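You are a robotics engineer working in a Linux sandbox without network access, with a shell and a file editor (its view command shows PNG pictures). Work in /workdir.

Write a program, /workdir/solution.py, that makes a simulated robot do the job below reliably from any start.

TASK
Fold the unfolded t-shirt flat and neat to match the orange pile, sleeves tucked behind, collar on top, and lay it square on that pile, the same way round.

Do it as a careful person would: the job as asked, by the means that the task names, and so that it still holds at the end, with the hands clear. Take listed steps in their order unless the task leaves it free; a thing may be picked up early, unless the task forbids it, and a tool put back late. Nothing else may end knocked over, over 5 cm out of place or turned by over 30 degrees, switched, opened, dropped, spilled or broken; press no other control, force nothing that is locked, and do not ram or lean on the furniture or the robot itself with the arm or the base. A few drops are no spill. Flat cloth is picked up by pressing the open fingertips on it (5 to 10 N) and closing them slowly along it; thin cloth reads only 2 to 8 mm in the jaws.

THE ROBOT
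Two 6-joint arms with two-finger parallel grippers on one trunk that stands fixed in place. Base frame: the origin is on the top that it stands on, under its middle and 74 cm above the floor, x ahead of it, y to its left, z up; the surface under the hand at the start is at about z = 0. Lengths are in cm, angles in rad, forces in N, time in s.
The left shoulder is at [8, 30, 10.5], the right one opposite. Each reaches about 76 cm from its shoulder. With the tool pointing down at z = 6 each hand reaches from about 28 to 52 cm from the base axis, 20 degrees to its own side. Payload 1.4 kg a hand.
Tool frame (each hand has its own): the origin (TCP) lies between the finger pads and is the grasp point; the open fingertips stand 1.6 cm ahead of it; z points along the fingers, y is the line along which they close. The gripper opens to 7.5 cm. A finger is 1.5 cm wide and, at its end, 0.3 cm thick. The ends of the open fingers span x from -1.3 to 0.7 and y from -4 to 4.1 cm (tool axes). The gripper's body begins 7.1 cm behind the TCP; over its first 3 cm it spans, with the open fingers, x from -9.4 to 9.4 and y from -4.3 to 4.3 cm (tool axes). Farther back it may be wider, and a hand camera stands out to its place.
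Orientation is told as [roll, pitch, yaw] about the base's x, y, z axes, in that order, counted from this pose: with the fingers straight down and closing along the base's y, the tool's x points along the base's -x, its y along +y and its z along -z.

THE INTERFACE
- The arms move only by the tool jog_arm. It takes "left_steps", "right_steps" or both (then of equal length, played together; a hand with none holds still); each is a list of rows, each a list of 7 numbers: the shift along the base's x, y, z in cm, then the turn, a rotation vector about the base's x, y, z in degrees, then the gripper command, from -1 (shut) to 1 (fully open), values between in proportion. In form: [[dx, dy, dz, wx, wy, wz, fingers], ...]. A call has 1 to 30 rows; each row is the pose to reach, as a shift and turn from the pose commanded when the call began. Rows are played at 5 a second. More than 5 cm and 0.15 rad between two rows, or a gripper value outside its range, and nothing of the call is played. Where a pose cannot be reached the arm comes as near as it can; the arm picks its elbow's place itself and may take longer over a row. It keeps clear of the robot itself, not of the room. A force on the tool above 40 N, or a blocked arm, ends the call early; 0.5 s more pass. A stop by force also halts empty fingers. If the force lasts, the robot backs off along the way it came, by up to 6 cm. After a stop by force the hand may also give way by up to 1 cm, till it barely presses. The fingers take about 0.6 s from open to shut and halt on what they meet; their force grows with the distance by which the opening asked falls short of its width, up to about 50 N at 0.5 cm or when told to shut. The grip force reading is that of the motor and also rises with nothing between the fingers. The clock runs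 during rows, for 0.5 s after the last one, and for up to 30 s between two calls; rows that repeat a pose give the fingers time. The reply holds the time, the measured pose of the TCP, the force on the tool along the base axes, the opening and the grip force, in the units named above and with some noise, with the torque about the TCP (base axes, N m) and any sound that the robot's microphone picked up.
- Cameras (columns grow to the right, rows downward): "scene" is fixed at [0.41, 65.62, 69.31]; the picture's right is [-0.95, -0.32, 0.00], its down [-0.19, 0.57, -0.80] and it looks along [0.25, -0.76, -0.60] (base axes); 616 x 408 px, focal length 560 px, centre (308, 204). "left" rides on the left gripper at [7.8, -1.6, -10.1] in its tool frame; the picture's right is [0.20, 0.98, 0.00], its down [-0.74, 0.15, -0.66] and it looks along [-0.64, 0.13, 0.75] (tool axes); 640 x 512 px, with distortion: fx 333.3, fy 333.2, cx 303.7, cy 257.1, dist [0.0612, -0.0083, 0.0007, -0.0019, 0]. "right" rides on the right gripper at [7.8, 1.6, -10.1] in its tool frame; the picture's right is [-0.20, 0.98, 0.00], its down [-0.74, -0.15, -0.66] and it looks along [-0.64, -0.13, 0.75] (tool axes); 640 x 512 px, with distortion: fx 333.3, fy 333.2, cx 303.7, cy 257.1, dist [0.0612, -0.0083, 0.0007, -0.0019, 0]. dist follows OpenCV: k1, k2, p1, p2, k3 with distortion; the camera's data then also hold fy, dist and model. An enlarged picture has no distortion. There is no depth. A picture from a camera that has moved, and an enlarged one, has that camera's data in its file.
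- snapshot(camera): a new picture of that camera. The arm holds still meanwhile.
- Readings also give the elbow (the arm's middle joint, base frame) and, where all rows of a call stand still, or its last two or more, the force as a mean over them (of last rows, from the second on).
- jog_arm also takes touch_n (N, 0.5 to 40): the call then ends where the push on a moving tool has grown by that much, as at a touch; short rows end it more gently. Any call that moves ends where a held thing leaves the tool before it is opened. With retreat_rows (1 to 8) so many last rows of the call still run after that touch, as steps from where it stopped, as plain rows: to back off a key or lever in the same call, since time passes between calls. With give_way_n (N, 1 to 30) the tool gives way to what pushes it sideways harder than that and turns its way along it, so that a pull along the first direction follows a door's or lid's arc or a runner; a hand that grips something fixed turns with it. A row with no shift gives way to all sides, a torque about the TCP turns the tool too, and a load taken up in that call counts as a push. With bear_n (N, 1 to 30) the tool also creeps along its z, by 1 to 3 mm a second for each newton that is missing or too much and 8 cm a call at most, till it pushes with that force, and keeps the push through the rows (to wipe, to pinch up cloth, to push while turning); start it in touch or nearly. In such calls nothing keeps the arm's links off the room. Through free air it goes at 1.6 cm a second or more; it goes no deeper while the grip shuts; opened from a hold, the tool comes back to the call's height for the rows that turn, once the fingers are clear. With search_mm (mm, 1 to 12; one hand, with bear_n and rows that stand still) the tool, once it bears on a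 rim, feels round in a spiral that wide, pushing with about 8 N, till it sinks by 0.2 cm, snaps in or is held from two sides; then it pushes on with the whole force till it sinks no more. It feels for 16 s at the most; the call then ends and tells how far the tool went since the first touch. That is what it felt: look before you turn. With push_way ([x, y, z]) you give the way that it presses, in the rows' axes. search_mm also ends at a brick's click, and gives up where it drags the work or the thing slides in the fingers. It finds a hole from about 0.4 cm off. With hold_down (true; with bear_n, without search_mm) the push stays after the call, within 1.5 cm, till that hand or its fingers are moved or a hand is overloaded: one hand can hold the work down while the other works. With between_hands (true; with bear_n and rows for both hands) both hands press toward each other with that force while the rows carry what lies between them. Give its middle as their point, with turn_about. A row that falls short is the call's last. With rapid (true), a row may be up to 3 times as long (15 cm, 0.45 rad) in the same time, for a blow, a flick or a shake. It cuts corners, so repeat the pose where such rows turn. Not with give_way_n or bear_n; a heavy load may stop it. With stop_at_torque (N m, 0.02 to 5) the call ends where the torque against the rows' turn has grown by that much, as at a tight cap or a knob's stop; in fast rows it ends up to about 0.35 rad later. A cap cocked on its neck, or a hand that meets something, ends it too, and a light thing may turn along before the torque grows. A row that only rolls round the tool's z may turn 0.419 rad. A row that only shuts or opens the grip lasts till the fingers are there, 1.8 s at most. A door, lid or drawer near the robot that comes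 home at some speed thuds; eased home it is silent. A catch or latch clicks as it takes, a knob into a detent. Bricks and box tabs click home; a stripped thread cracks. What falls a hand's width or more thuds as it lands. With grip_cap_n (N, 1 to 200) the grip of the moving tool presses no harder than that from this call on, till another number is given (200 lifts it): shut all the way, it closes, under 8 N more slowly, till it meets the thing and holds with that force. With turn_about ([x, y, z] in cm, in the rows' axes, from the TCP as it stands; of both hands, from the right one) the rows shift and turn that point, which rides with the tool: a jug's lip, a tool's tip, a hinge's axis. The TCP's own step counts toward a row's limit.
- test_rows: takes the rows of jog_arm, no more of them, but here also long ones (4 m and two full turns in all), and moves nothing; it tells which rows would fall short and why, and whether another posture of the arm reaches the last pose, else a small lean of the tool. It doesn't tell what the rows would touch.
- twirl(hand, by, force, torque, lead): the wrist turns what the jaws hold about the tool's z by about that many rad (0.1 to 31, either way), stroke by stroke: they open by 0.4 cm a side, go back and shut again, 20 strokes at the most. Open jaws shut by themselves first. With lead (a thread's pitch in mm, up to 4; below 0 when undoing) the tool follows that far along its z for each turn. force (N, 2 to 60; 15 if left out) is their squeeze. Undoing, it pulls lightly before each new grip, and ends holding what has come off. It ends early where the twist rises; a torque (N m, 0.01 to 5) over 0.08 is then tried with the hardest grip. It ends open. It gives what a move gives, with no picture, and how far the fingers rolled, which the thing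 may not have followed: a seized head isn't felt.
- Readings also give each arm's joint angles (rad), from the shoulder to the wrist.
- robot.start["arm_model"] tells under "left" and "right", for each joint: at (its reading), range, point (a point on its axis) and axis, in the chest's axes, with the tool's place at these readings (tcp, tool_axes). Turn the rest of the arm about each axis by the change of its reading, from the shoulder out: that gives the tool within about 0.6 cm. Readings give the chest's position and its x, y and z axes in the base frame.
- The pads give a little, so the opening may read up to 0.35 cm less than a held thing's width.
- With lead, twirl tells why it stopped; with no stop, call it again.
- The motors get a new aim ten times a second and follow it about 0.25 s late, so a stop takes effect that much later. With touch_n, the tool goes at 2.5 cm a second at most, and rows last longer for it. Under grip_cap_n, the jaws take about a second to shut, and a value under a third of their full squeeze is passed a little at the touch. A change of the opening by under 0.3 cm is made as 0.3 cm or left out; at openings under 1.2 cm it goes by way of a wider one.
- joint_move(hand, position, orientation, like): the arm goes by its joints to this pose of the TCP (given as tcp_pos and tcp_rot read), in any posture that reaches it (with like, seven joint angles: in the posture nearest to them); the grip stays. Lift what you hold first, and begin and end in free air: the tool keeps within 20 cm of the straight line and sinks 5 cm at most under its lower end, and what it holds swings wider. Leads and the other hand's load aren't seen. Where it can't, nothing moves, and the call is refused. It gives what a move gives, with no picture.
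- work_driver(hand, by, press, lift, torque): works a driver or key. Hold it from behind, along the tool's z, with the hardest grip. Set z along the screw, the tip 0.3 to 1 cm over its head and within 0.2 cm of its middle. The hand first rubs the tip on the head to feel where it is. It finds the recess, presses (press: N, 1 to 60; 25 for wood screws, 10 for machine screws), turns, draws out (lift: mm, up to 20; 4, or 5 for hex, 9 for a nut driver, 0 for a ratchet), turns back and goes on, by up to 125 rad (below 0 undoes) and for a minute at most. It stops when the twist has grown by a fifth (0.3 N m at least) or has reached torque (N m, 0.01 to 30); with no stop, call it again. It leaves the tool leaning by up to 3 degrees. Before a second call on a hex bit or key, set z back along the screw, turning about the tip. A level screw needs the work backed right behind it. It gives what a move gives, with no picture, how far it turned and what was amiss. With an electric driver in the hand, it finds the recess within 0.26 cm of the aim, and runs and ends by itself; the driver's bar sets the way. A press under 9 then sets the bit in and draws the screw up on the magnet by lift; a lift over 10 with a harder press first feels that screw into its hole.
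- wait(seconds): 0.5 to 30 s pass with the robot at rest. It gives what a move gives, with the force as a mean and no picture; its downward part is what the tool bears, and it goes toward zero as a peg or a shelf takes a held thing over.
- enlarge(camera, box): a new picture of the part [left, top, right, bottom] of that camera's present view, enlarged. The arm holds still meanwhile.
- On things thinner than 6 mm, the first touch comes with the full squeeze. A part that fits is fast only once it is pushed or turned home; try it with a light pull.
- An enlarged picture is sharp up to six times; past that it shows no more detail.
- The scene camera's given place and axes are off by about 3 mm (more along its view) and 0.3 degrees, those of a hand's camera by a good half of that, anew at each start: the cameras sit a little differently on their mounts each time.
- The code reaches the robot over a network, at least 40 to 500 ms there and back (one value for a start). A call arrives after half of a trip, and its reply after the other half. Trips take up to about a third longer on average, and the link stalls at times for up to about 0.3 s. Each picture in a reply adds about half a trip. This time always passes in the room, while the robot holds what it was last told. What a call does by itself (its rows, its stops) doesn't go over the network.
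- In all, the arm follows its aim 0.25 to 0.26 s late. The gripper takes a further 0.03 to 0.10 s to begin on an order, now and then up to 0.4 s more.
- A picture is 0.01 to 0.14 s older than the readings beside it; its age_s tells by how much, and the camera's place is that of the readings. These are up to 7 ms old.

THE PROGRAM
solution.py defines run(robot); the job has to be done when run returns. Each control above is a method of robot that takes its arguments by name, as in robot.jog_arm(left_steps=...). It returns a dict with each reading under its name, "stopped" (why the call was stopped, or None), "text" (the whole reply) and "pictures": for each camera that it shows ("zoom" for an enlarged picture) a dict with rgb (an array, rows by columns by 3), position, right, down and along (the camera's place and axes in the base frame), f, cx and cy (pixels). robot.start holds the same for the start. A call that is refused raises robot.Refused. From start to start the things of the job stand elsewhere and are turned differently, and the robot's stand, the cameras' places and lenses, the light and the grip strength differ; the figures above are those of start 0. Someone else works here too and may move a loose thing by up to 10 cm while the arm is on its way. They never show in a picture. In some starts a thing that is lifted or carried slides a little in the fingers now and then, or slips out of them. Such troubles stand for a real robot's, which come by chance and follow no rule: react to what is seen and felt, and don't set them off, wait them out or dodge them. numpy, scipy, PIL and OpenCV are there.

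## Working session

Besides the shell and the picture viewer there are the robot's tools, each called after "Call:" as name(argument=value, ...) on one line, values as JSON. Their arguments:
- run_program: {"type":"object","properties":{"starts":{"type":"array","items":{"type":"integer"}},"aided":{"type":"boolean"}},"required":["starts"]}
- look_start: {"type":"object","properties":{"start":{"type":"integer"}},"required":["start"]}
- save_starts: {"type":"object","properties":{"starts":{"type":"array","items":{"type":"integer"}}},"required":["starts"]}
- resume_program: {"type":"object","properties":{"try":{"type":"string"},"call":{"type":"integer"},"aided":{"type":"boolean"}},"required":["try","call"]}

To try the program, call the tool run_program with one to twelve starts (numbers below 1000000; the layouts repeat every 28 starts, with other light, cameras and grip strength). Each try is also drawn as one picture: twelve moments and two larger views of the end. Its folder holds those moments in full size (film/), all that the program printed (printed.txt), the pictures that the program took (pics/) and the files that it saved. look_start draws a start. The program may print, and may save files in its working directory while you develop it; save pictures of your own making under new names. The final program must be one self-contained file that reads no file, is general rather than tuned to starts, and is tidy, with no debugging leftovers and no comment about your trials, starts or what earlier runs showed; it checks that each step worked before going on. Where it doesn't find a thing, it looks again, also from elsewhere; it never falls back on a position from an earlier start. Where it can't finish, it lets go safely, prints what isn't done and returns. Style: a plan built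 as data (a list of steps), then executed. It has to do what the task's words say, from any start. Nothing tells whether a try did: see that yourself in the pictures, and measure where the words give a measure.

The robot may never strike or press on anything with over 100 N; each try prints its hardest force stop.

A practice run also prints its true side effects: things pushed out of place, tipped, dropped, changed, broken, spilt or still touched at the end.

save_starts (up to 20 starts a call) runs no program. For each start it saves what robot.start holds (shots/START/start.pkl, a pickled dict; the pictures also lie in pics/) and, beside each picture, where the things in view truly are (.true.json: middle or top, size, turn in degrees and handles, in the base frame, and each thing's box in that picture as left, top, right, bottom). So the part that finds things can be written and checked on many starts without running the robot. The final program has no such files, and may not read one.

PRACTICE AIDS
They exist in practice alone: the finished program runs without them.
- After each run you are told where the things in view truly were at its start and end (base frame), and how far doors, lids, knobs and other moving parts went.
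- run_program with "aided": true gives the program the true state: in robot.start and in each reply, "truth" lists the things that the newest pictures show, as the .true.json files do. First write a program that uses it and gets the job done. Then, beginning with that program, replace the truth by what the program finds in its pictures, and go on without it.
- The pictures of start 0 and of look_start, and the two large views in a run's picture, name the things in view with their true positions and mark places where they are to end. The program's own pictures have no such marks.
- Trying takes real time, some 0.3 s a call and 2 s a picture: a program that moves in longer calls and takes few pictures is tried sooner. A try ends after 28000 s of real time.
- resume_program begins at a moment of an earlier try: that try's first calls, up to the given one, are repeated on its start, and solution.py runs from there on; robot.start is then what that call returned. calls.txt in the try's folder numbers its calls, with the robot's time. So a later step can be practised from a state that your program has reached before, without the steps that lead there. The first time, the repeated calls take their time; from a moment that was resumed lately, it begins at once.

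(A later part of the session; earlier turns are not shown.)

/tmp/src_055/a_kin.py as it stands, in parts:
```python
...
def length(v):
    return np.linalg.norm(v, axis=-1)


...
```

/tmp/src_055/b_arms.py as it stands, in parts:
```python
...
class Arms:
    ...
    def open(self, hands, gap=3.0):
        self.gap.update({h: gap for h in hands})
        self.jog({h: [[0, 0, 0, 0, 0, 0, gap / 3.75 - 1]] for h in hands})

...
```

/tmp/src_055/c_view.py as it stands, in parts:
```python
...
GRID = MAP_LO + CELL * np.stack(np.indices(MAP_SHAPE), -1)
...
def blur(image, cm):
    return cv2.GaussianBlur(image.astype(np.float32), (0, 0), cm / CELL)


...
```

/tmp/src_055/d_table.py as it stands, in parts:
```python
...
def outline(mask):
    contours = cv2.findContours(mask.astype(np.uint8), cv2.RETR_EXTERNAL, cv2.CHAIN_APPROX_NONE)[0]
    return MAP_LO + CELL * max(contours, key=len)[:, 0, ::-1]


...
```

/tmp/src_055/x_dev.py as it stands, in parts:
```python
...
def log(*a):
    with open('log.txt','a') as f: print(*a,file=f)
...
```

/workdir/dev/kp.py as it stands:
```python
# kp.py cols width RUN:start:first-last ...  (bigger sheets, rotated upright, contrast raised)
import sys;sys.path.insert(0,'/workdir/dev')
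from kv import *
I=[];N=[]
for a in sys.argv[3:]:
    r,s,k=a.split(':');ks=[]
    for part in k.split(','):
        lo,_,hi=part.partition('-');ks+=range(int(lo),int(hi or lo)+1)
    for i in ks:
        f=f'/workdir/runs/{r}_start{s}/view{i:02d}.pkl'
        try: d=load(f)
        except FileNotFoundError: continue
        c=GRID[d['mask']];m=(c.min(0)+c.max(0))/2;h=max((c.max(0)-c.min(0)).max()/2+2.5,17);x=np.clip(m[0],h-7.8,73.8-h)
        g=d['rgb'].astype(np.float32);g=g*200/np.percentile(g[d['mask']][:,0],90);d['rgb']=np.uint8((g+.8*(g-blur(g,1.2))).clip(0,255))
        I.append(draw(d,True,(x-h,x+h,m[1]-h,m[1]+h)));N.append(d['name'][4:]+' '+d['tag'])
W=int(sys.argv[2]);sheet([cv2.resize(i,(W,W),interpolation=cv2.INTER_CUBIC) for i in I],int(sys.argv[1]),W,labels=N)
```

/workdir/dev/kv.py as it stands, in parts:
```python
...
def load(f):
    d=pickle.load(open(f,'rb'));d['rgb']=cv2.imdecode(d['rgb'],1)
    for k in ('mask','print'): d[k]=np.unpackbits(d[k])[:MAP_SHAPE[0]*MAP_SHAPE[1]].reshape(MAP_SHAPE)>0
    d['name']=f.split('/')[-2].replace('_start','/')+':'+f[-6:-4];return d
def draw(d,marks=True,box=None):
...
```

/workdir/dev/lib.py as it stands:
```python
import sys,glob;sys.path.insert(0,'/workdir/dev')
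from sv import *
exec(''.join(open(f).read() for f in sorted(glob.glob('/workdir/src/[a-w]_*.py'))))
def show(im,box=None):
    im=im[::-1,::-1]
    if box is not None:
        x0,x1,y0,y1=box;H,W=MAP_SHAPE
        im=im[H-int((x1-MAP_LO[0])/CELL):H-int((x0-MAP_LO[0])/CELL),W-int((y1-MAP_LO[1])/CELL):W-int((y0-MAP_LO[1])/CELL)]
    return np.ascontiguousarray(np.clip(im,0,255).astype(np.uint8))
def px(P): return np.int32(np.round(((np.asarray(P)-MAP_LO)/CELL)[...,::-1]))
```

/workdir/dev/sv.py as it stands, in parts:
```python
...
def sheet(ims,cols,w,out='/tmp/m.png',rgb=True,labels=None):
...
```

View /tmp/m.png

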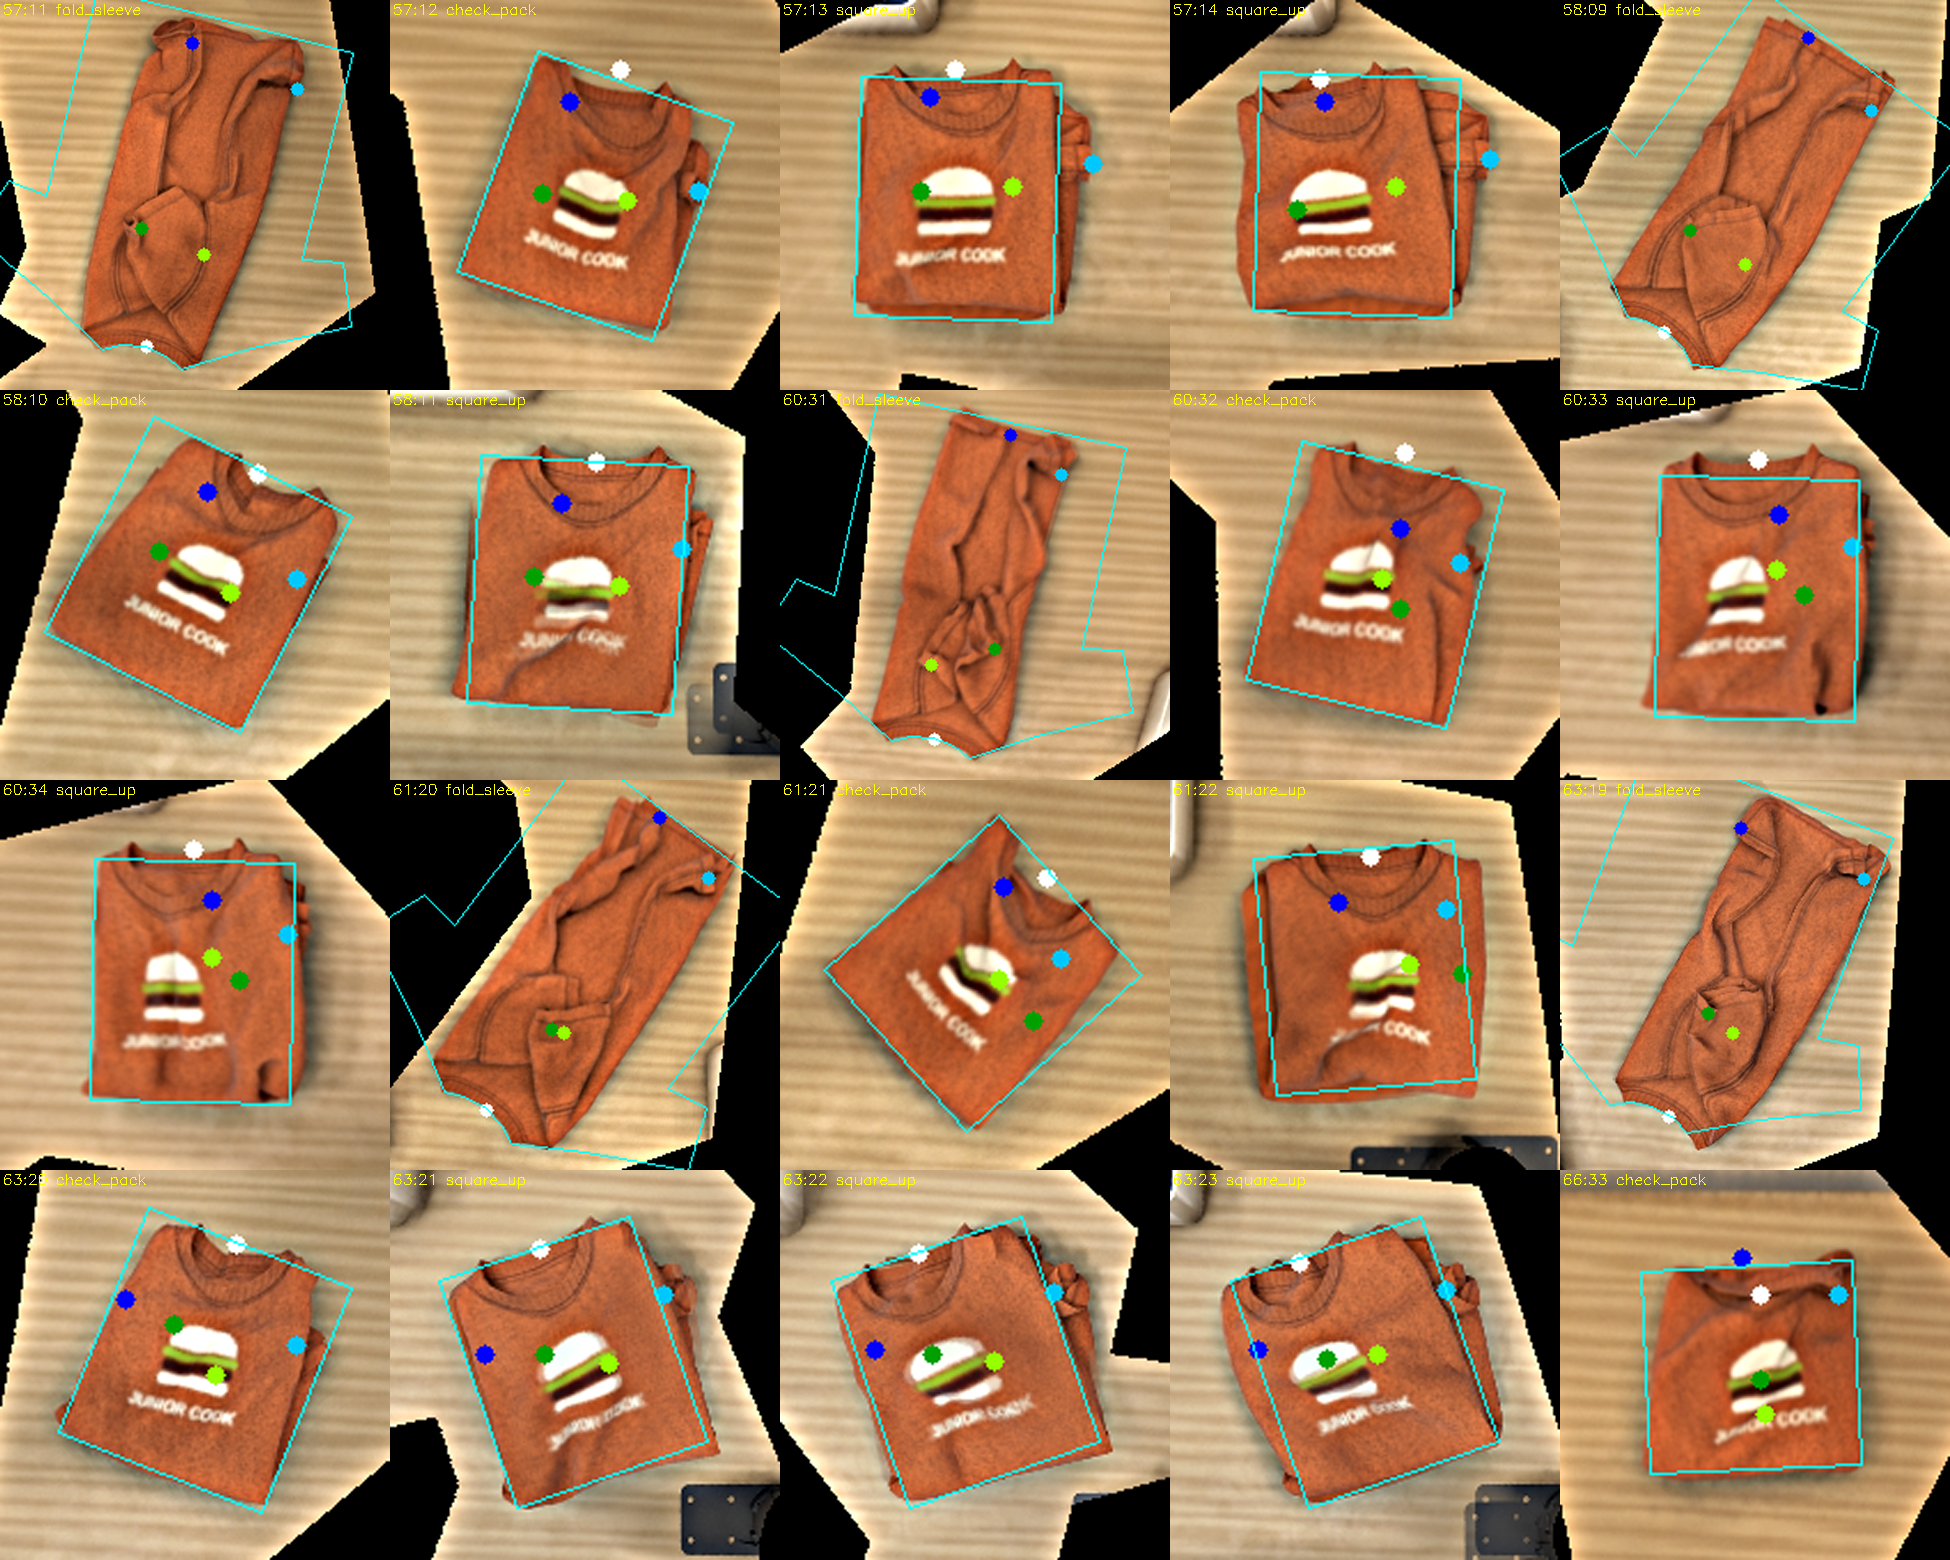

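```bash
cd /workdir && python dev/kp.py 5 390 055:69:9-10 055:76:9-10,28-31 055:77:15-17 055:79:22-26 055:82:11-13 055:66:32
```

```text
(no output)
```

View /tmp/m.png

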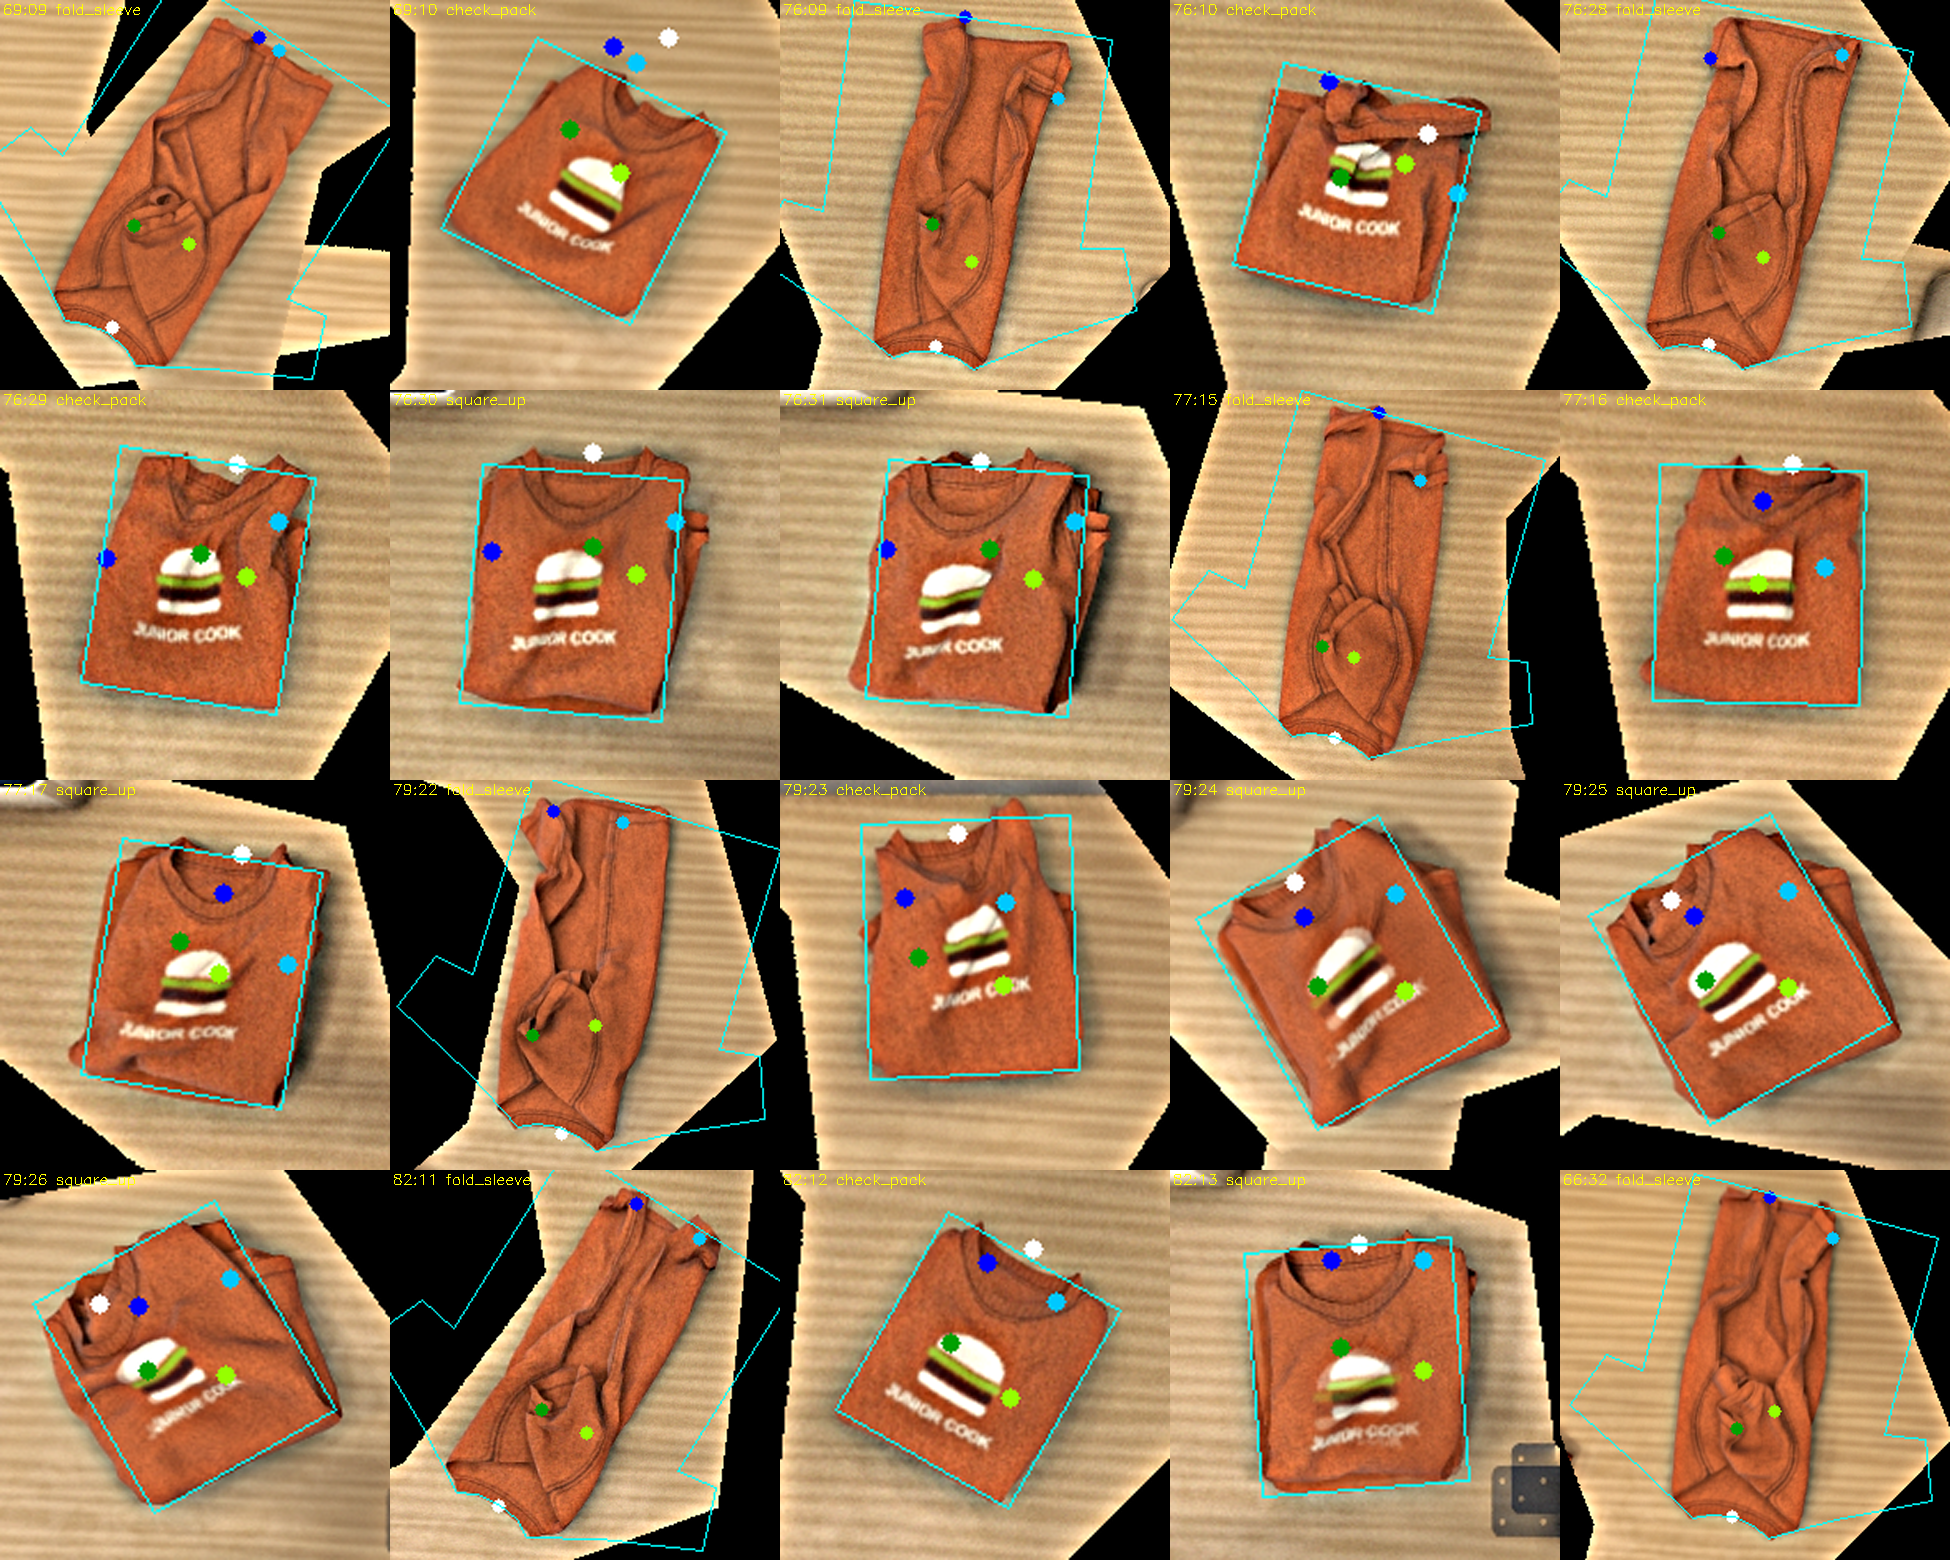

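```bash
cd /workdir && cat > /tmp/a6.py <<'E'
import sys,re,glob;sys.path.insert(0,'/workdir/dev')
from kv import *
R=sys.argv[1]
for r in sorted(glob.glob(f'/workdir/runs/{R}_start*')):
    fits=[l for l in open(r+'/log.txt') if l.startswith(('   fit','   KEEP'))]
    F={}
    for a,b in zip(fits,fits[1:]):
        if 'KEEP' in a and 'fit' in b[:7]: F[int(a.split()[1])]=b
    D=[load(f) for f in sorted(glob.glob(r+'/view*.pkl'))];out=r[-2:]+': '
    for i,d in enumerate(D):
        e=outline(d['mask']);t=d['truth'].get('orange t-shirt')
        if not t: continue
        C=np.array(t['own_corners']+[t['neck']])[:,:2]
        if d['tag']=='draw_out':
            if i and D[i-1]['tag'] in('spread','lay_flat','check_pack'): continue
            p=e[np.argmax(length(e-e.mean(0)))];q=e[np.argmax(length(e-p))];p=e[np.argmax(length(e-q))]
            ends=''.join('HhSsN'[np.argmin(length(C-x))] if length(C-x).min()<5 else '.' for x in sorted((p,q),key=lambda x:-x[1]))
            out+=f'{ends}{length(p-q):.0f} '
        elif d['tag']=='spread':
            l=F[i+1];v=[[float(x) for x in g.split()] for g in re.findall(r'\[(.*?)\]',l)]
            out+=f"=> [{i+1}] {'OPEN' if 'open True' in l else 'no'}{'/up' if 'up True' in l else ''} n{min(v[1]):.2f} sh{min(v[2]):.2f} sl{max(v[3]):.2f} {l.split()[-1]}\n    "
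        elif d['tag']=='lay_flat': out+='FLAT '
    print(out.rstrip())
E
python /tmp/a6.py 055
```

```text
56: .s30 sh46 hN47 Nh42 hs42 sS47 => [8] no n0.79 sh0.38 sl0.07 1020
    h.40 .h45 .s37 .h46 => [14] no n0.99 sh0.74 sl0.55 786
    SH49 => [17] OPEN/up n0.99 sh0.91 sl0.70 907
    H.46 .H47 H.48 => [22] no n0.71 sh0.62 sl0.12 806
    sS48 => [25] no n0.83 sh0.39 sl0.10 1028
    HS45 SH50 => [29] OPEN/up n0.98 sh0.92 sl0.54 992
57: .s31 sh45 hs46 sh48 => [6] OPEN n0.99 sh0.94 sl0.78 1113
    FLAT
58: .s27 sh49 => [4] OPEN n0.98 sh0.75 sl0.70 1160
    FLAT
60: .s28 sh46 hs49 => [5] no n0.86 sh0.59 sl0.21 759
    H.48 => [8] no n0.82 sh0.33 sl0.64 827
    sS46 Ss47 => [12] no n0.89 sh0.45 sl0.08 1095
    hs51 => [15] OPEN n0.99 sh0.87 sl0.69 887
    FLAT hs48 => [19] no n0.92 sh0.14 sl0.57 431
    .S42 SH48 => [23] no/up n0.95 sh0.81 sl0.59 799
    sh50 => [26] OPEN n0.96 sh0.92 sl0.60 1005
    FLAT
61: .s27 sS47 => [4] no n0.74 sh0.57 sl0.24 1009
    .S40 SH48 => [8] no/up n0.57 sh0.76 sl0.66 1034
    sh46 hs49 => [12] OPEN/up n0.95 sh0.94 sl0.81 1068
    sh47 => [15] OPEN n0.99 sh0.92 sl0.71 935
    FLAT
63: .s25 sS43 SH50 => [5] OPEN/up n0.99 sh0.82 sl0.72 930
    H.49 => [8] no n0.91 sh0.53 sl0.39 665
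    hs48 => [11] OPEN/up n0.89 sh0.82 sl0.71 1094
    sS49 => [14] OPEN n0.97 sh0.88 sl0.70 1139
    FLAT Hh33 hs47 => [27] OPEN/up n0.99 sh0.84 sl0.75 1011
66: .s23 .h42 SH50 => [5] OPEN/up n0.96 sh0.91 sl0.79 1083
    H.50 => [8] no n0.87 sh0.40 sl0.30 631
    hs50 => [11] no n0.85 sh0.64 sl0.19 582
    H.47 .H46 ..46 => [16] no n0.86 sh0.57 sl0.46 692
    hs50 => [19] OPEN/up n0.98 sh0.81 sl0.68 1070
    sS48 => [22] no n0.75 sh0.59 sl0.27 1131
    HS50 => [25] OPEN n0.91 sh0.65 sl0.66 883
    FLAT FLAT FLAT
69: .s31 sh49 => [4] OPEN n0.96 sh0.82 sl0.82 1058
    FLAT ..27 .h45 ..45 .H43 .S44 => [18] no n0.89 sh0.51 sl0.40 763
    sS48 => [21] no n0.78 sh0.53 sl0.06 1014
    HS47 SH49 => [25] OPEN/up n0.97 sh0.96 sl0.75 997
    HS48 => [28] no n0.98 sh0.85 sl0.30 834
    sS48 => [31] no n0.85 sh0.40 sl0.10 1050
76: .s31 sh50 => [4] OPEN n0.98 sh0.92 sl0.71 1108
    FLAT .H42 h.40 .h44 h.47 => [16] no/up n0.88 sh0.71 sl0.68 792
    Ss48 => [19] no n0.96 sh0.30 sl0.04 1040
    .s36 sh49 => [23] OPEN n0.96 sh0.93 sl0.75 1086
    FLAT
77: .s25 sh49 => [4] OPEN n0.99 sh0.91 sl0.62 841
    FLAT FLAT FLAT HS52 => [10] OPEN n0.99 sh0.77 sl0.71 982
    FLAT
79: .s28 sS46 hs50 => [5] no/up n0.35 sh0.81 sl0.75 1071
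    sS47 => [8] OPEN/up n0.98 sh0.74 sl0.44 1254
    HS51 => [11] no n0.83 sh0.56 sl0.83 992
    sS47 => [14] no n0.82 sh0.67 sl0.05 1033
    HS51 => [17] OPEN n0.93 sh0.65 sl0.78 1018
    FLAT .h38 hs49 => [30] OPEN/up n0.98 sh0.82 sl0.65 1175
82: .s31 sh46 hs44 sh47 => [6] OPEN n0.98 sh0.94 sl0.80 1183
    FLAT
```

```bash
cd /workdir && cat > /tmp/a7.py <<'E'
import sys;sys.path.insert(0,'/workdir/dev')
from kv import *
I=[];N=[]
for a in sys.argv[3:]:
    r,s,k=a.split(':')
    for i in map(int,k.split(',')):
        d=load(f'/workdir/runs/{r}_start{s}/view{i:02d}.pkl')
        c=GRID[d['mask']];m=(c.min(0)+c.max(0))/2
        g=d['rgb'].astype(np.float32);g=g*200/np.percentile(g[d['mask']][:,0],90);d['rgb']=np.uint8((g+.8*(g-blur(g,1.2))).clip(0,255))
        x=np.clip(m[0],15,50);I.append(draw(d,True,(x-23,x+23,m[1]-29,m[1]+29)));N.append(d['name'][4:]+' '+d['tag'])
sheet(I,int(sys.argv[1]),int(sys.argv[2]),labels=N)
E
python /tmp/a7.py 6 320 055:56:13,14,21,22 055:60:4,5,7,8,18,19,22,23 055:61:7,8 055:63:7,8 055:66:7,8,10,11,15,16 055:69:17,18,27,28 055:76:15,16 055:79:4,5,10,11 055:58:3,4
```

```text
(no output)
```

View /tmp/m.png

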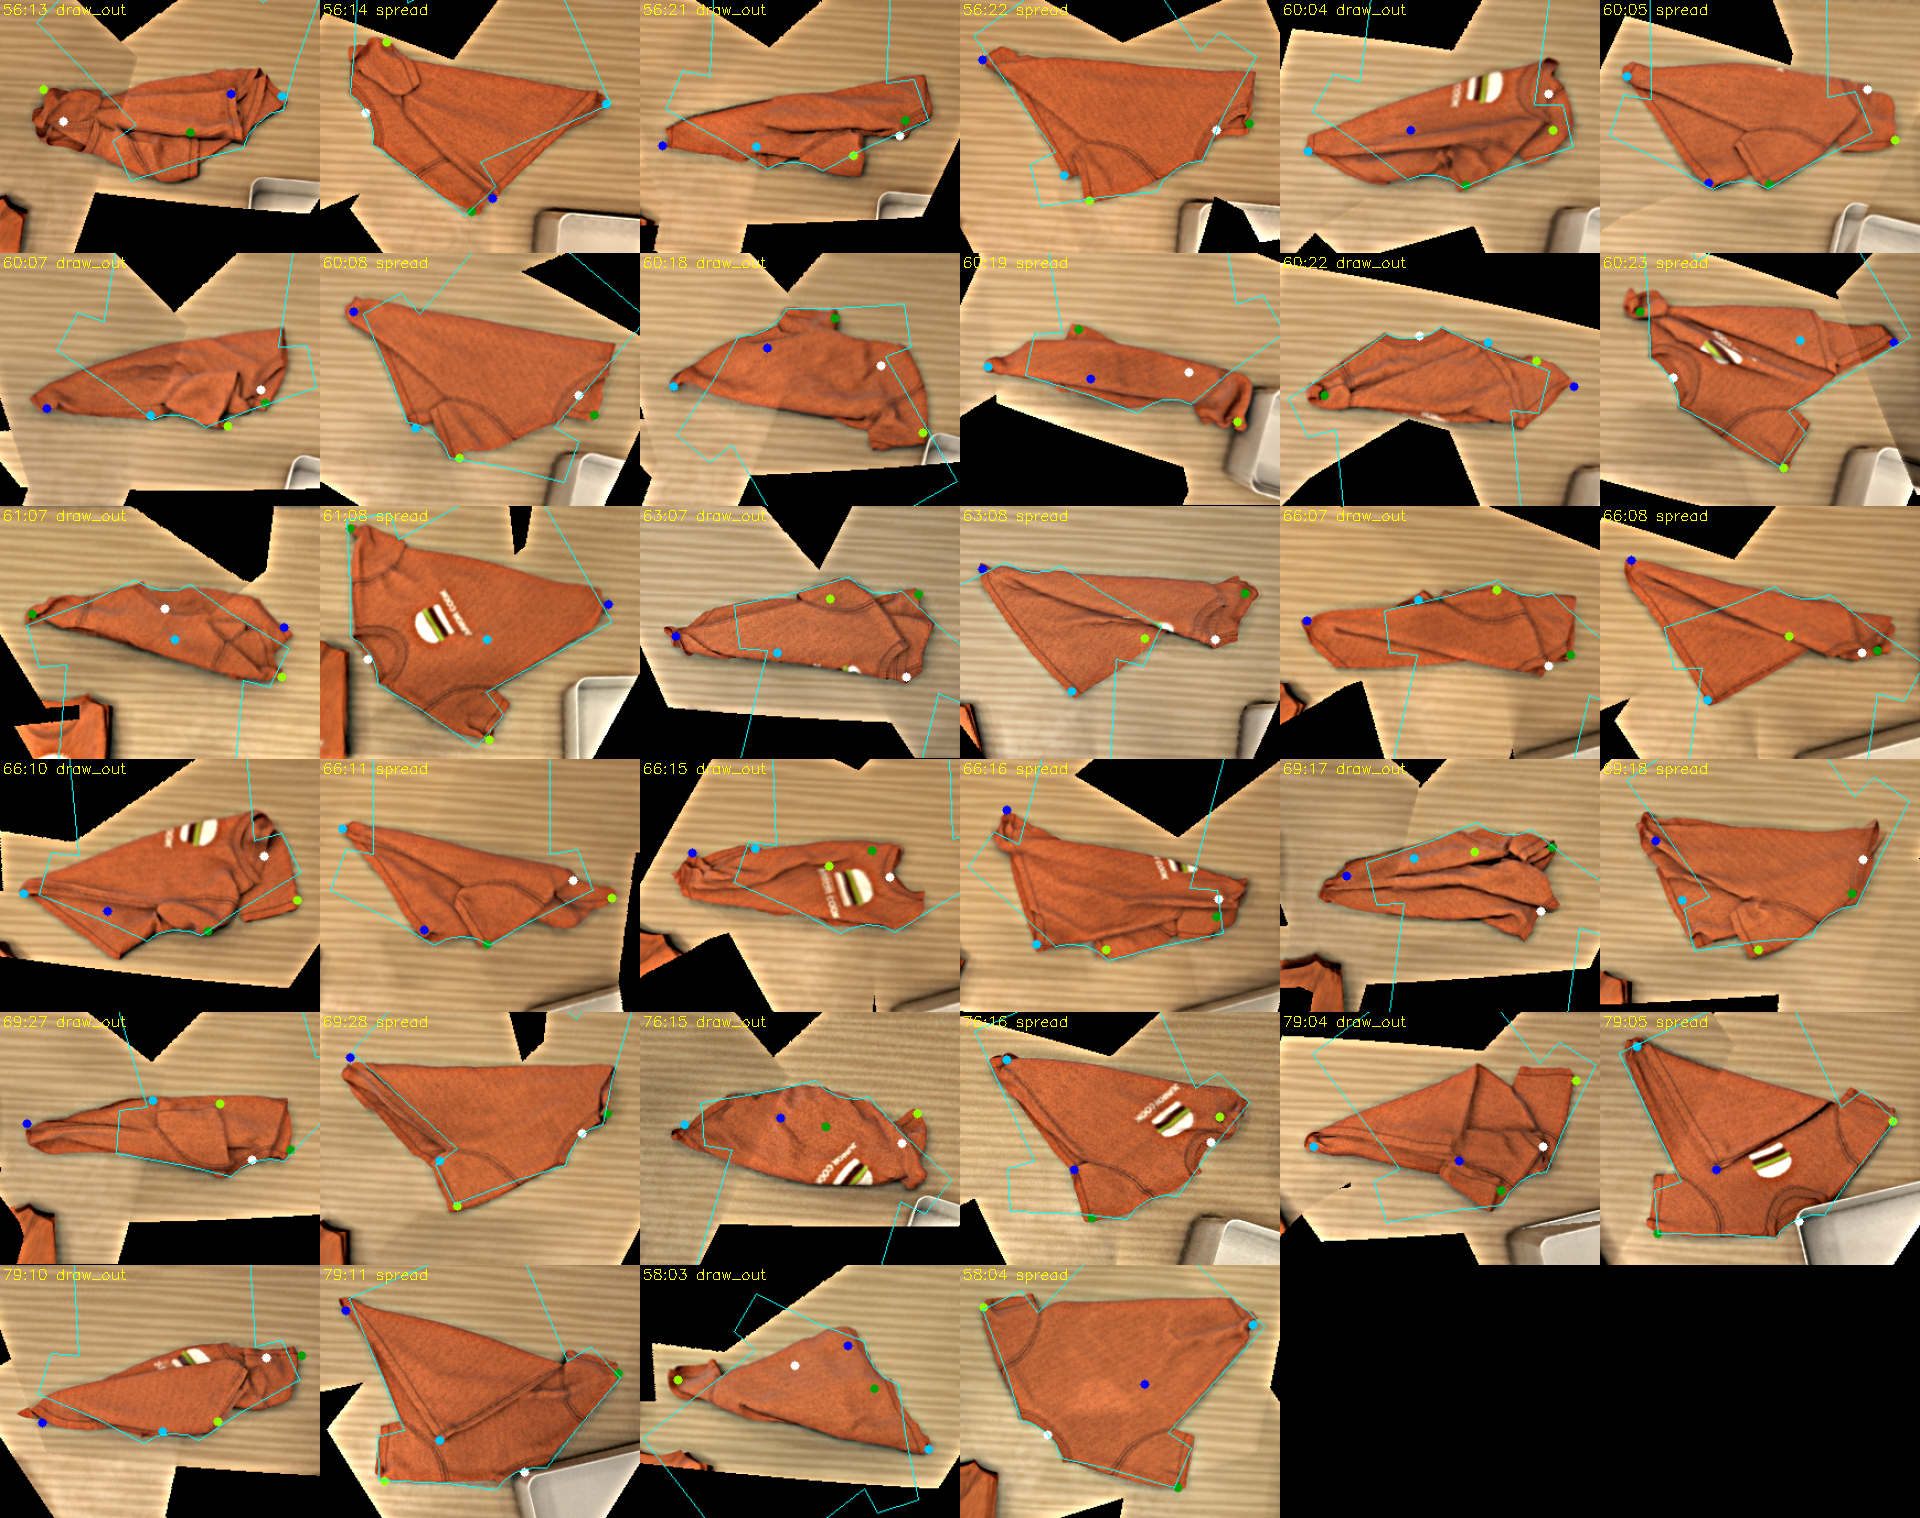

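```bash
cd /workdir && python /tmp/a6.py 053; cat > /tmp/a8.py <<'E'
import sys,re,glob;sys.path.insert(0,'/workdir/dev')
from kv import *
want=sys.argv[1].split(',');I=[];N=[]
for r in sorted(glob.glob('/workdir/runs/05[35]_start*')):
    D=[load(f) for f in sorted(glob.glob(r+'/view*.pkl'))]
    for i,d in enumerate(D):
        t=d['truth'].get('orange t-shirt')
        if not t or d['tag']!='draw_out' or D[i-1]['tag'] in('spread','lay_flat','check_pack'): continue
        e=outline(d['mask']);C=np.array(t['own_corners']+[t['neck']])[:,:2]
        p=e[np.argmax(length(e-e.mean(0)))];q=e[np.argmax(length(e-p))];p=e[np.argmax(length(e-q))]
        ends=''.join('HhSsN'[np.argmin(length(C-x))] if length(C-x).min()<5 else '.' for x in sorted((p,q),key=lambda x:-x[1]))
        if ends in want:
            c=GRID[d['mask']];m=(c.min(0)+c.max(0))/2;d['lines']=[]
            g=d['rgb'].astype(np.float32);g=g*200/np.percentile(g[d['mask']][:,0],90);d['rgb']=np.uint8((g+.8*(g-blur(g,1.2))).clip(0,255))
            x=np.clip(m[0],15,58);I.append(draw(d,True,(x-15,x+15,m[1]-27,m[1]+27)));N.append(d['name'][4:]+f' {ends}{length(p-q):.0f}')
o=np.argsort([n.split()[1][:2] for n in N],kind='stable')
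sheet([I[i] for i in o],7,275,labels=[N[i] for i in o])
E
python /tmp/a8.py sh,SH,sS,Ss
```

```text
31: .s30 sh49 => [4] OPEN n0.98 sh0.94 sl0.58 1005
    FLAT .H43 .N36 NH46 HS49 => [14] OPEN n0.99 sh0.81 sl0.56 994
    FLAT .s45 sS48 => [19] no n0.84 sh0.32 sl0.10 1103
    SH48 => [22] OPEN/up n1.00 sh0.89 sl0.66 1057
    H.47 => [25] OPEN n0.93 sh0.86 sl0.69 843
    FLAT
34: Ns26 sS41 SH48 => [5] OPEN n0.96 sh0.64 sl0.70 855
    FLAT HS51 => [9] OPEN n0.99 sh0.81 sl0.60 1018
    FLAT Hs35 .S40 SH49 => [15] OPEN/up n0.99 sh0.85 sl0.63 1013
    HS49 => [18] OPEN n0.97 sh0.91 sl0.58 894
    FLAT FLAT
36: .s32 sS46 Ss47 => [5] OPEN n0.83 sh0.53 sl0.13 1023
    Ss48 => [8] OPEN n0.81 sh0.55 sl0.11 943
    Ss49 => [11] no n0.86 sh0.48 sl0.10 950
    sS49 => [14] OPEN n0.97 sh0.88 sl0.51 963
    FLAT FLAT .N43 .h48 => [20] no n0.85 sh0.77 sl0.47 730
    hs49 => [23] no/up n0.93 sh0.10 sl0.24 919
37: .s24 s.21 .s42 sh50 => [6] OPEN n0.98 sh0.95 sl0.59 983
    FLAT FLAT HS51 => [11] OPEN n0.96 sh0.90 sl0.77 1062
    FLAT
39: .s27 sh49 => [4] OPEN n0.95 sh0.92 sl0.78 1025
    FLAT
40: .s30 sh45 hs49 => [5] OPEN/up n0.98 sh0.73 sl0.51 912
    sh47 => [8] OPEN n0.99 sh0.80 sl0.54 919
    FLAT
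42: .s28 sh48 => [4] no n0.95 sh0.20 sl0.39 951
    h.48 => [7] OPEN n0.80 sh0.61 sl0.18 828
    ..46 SH50 => [11] no n0.87 sh0.00 sl0.56 664
    HS51 => [14] OPEN n0.97 sh0.70 sl0.66 1024
    FLAT
43: .s29 sS46 SH49 => [5] no n0.96 sh0.30 sl0.22 597
    sh49 => [8] OPEN n0.98 sh0.92 sl0.75 1155
    FLAT NH44 .s46 sS47 => [17] no/up n0.96 sh0.71 sl0.21 588
    Ss47 sS49 => [21] OPEN n0.71 sh0.59 sl0.25 1139
    FLAT SH49 => [25] OPEN/up n0.98 sh0.88 sl0.75 1082
44: .s30 sS48 => [4] OPEN n0.80 sh0.67 sl0.41 1176
    FLAT .N44 NH42 HS50 => [10] OPEN n0.97 sh0.89 sl0.65 863
    FLAT
46: Ss28 sS45 SH49 => [5] no n0.95 sh0.48 sl0.54 612
    HS49 => [8] OPEN n0.93 sh0.82 sl0.68 944
    FLAT .h40 hs50 => [18] OPEN/up n0.99 sh0.85 sl0.73 1193
    .S40 SH49 => [22] OPEN/up n0.86 sh0.72 sl0.76 1046
    H.48 => [25] no n0.77 sh0.68 sl0.01 637
47: .s32 sS48 => [4] OPEN n0.71 sh0.58 sl0.50 1113
    h.45 .h45 hs47 => [9] OPEN/up n0.99 sh0.85 sl0.80 1059
    sS47 Ss47 => [13] no n0.98 sh0.23 sl0.74 1197
    HS48 => [16] OPEN n0.82 sh0.59 sl0.10 865
    HS49 => [19] OPEN n0.97 sh0.88 sl0.73 900
    FLAT
52: .s29 sh49 => [4] OPEN n0.99 sh0.92 sl0.70 1003
    FLAT .h43 hs43 .H46 .N48 => [14] OPEN n0.91 sh0.52 sl0.36 987
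    SH47 => [17] no n0.97 sh0.47 sl0.39 608
    HS49 => [20] OPEN n0.98 sh0.95 sl0.70 850
    FLAT FLAT
```

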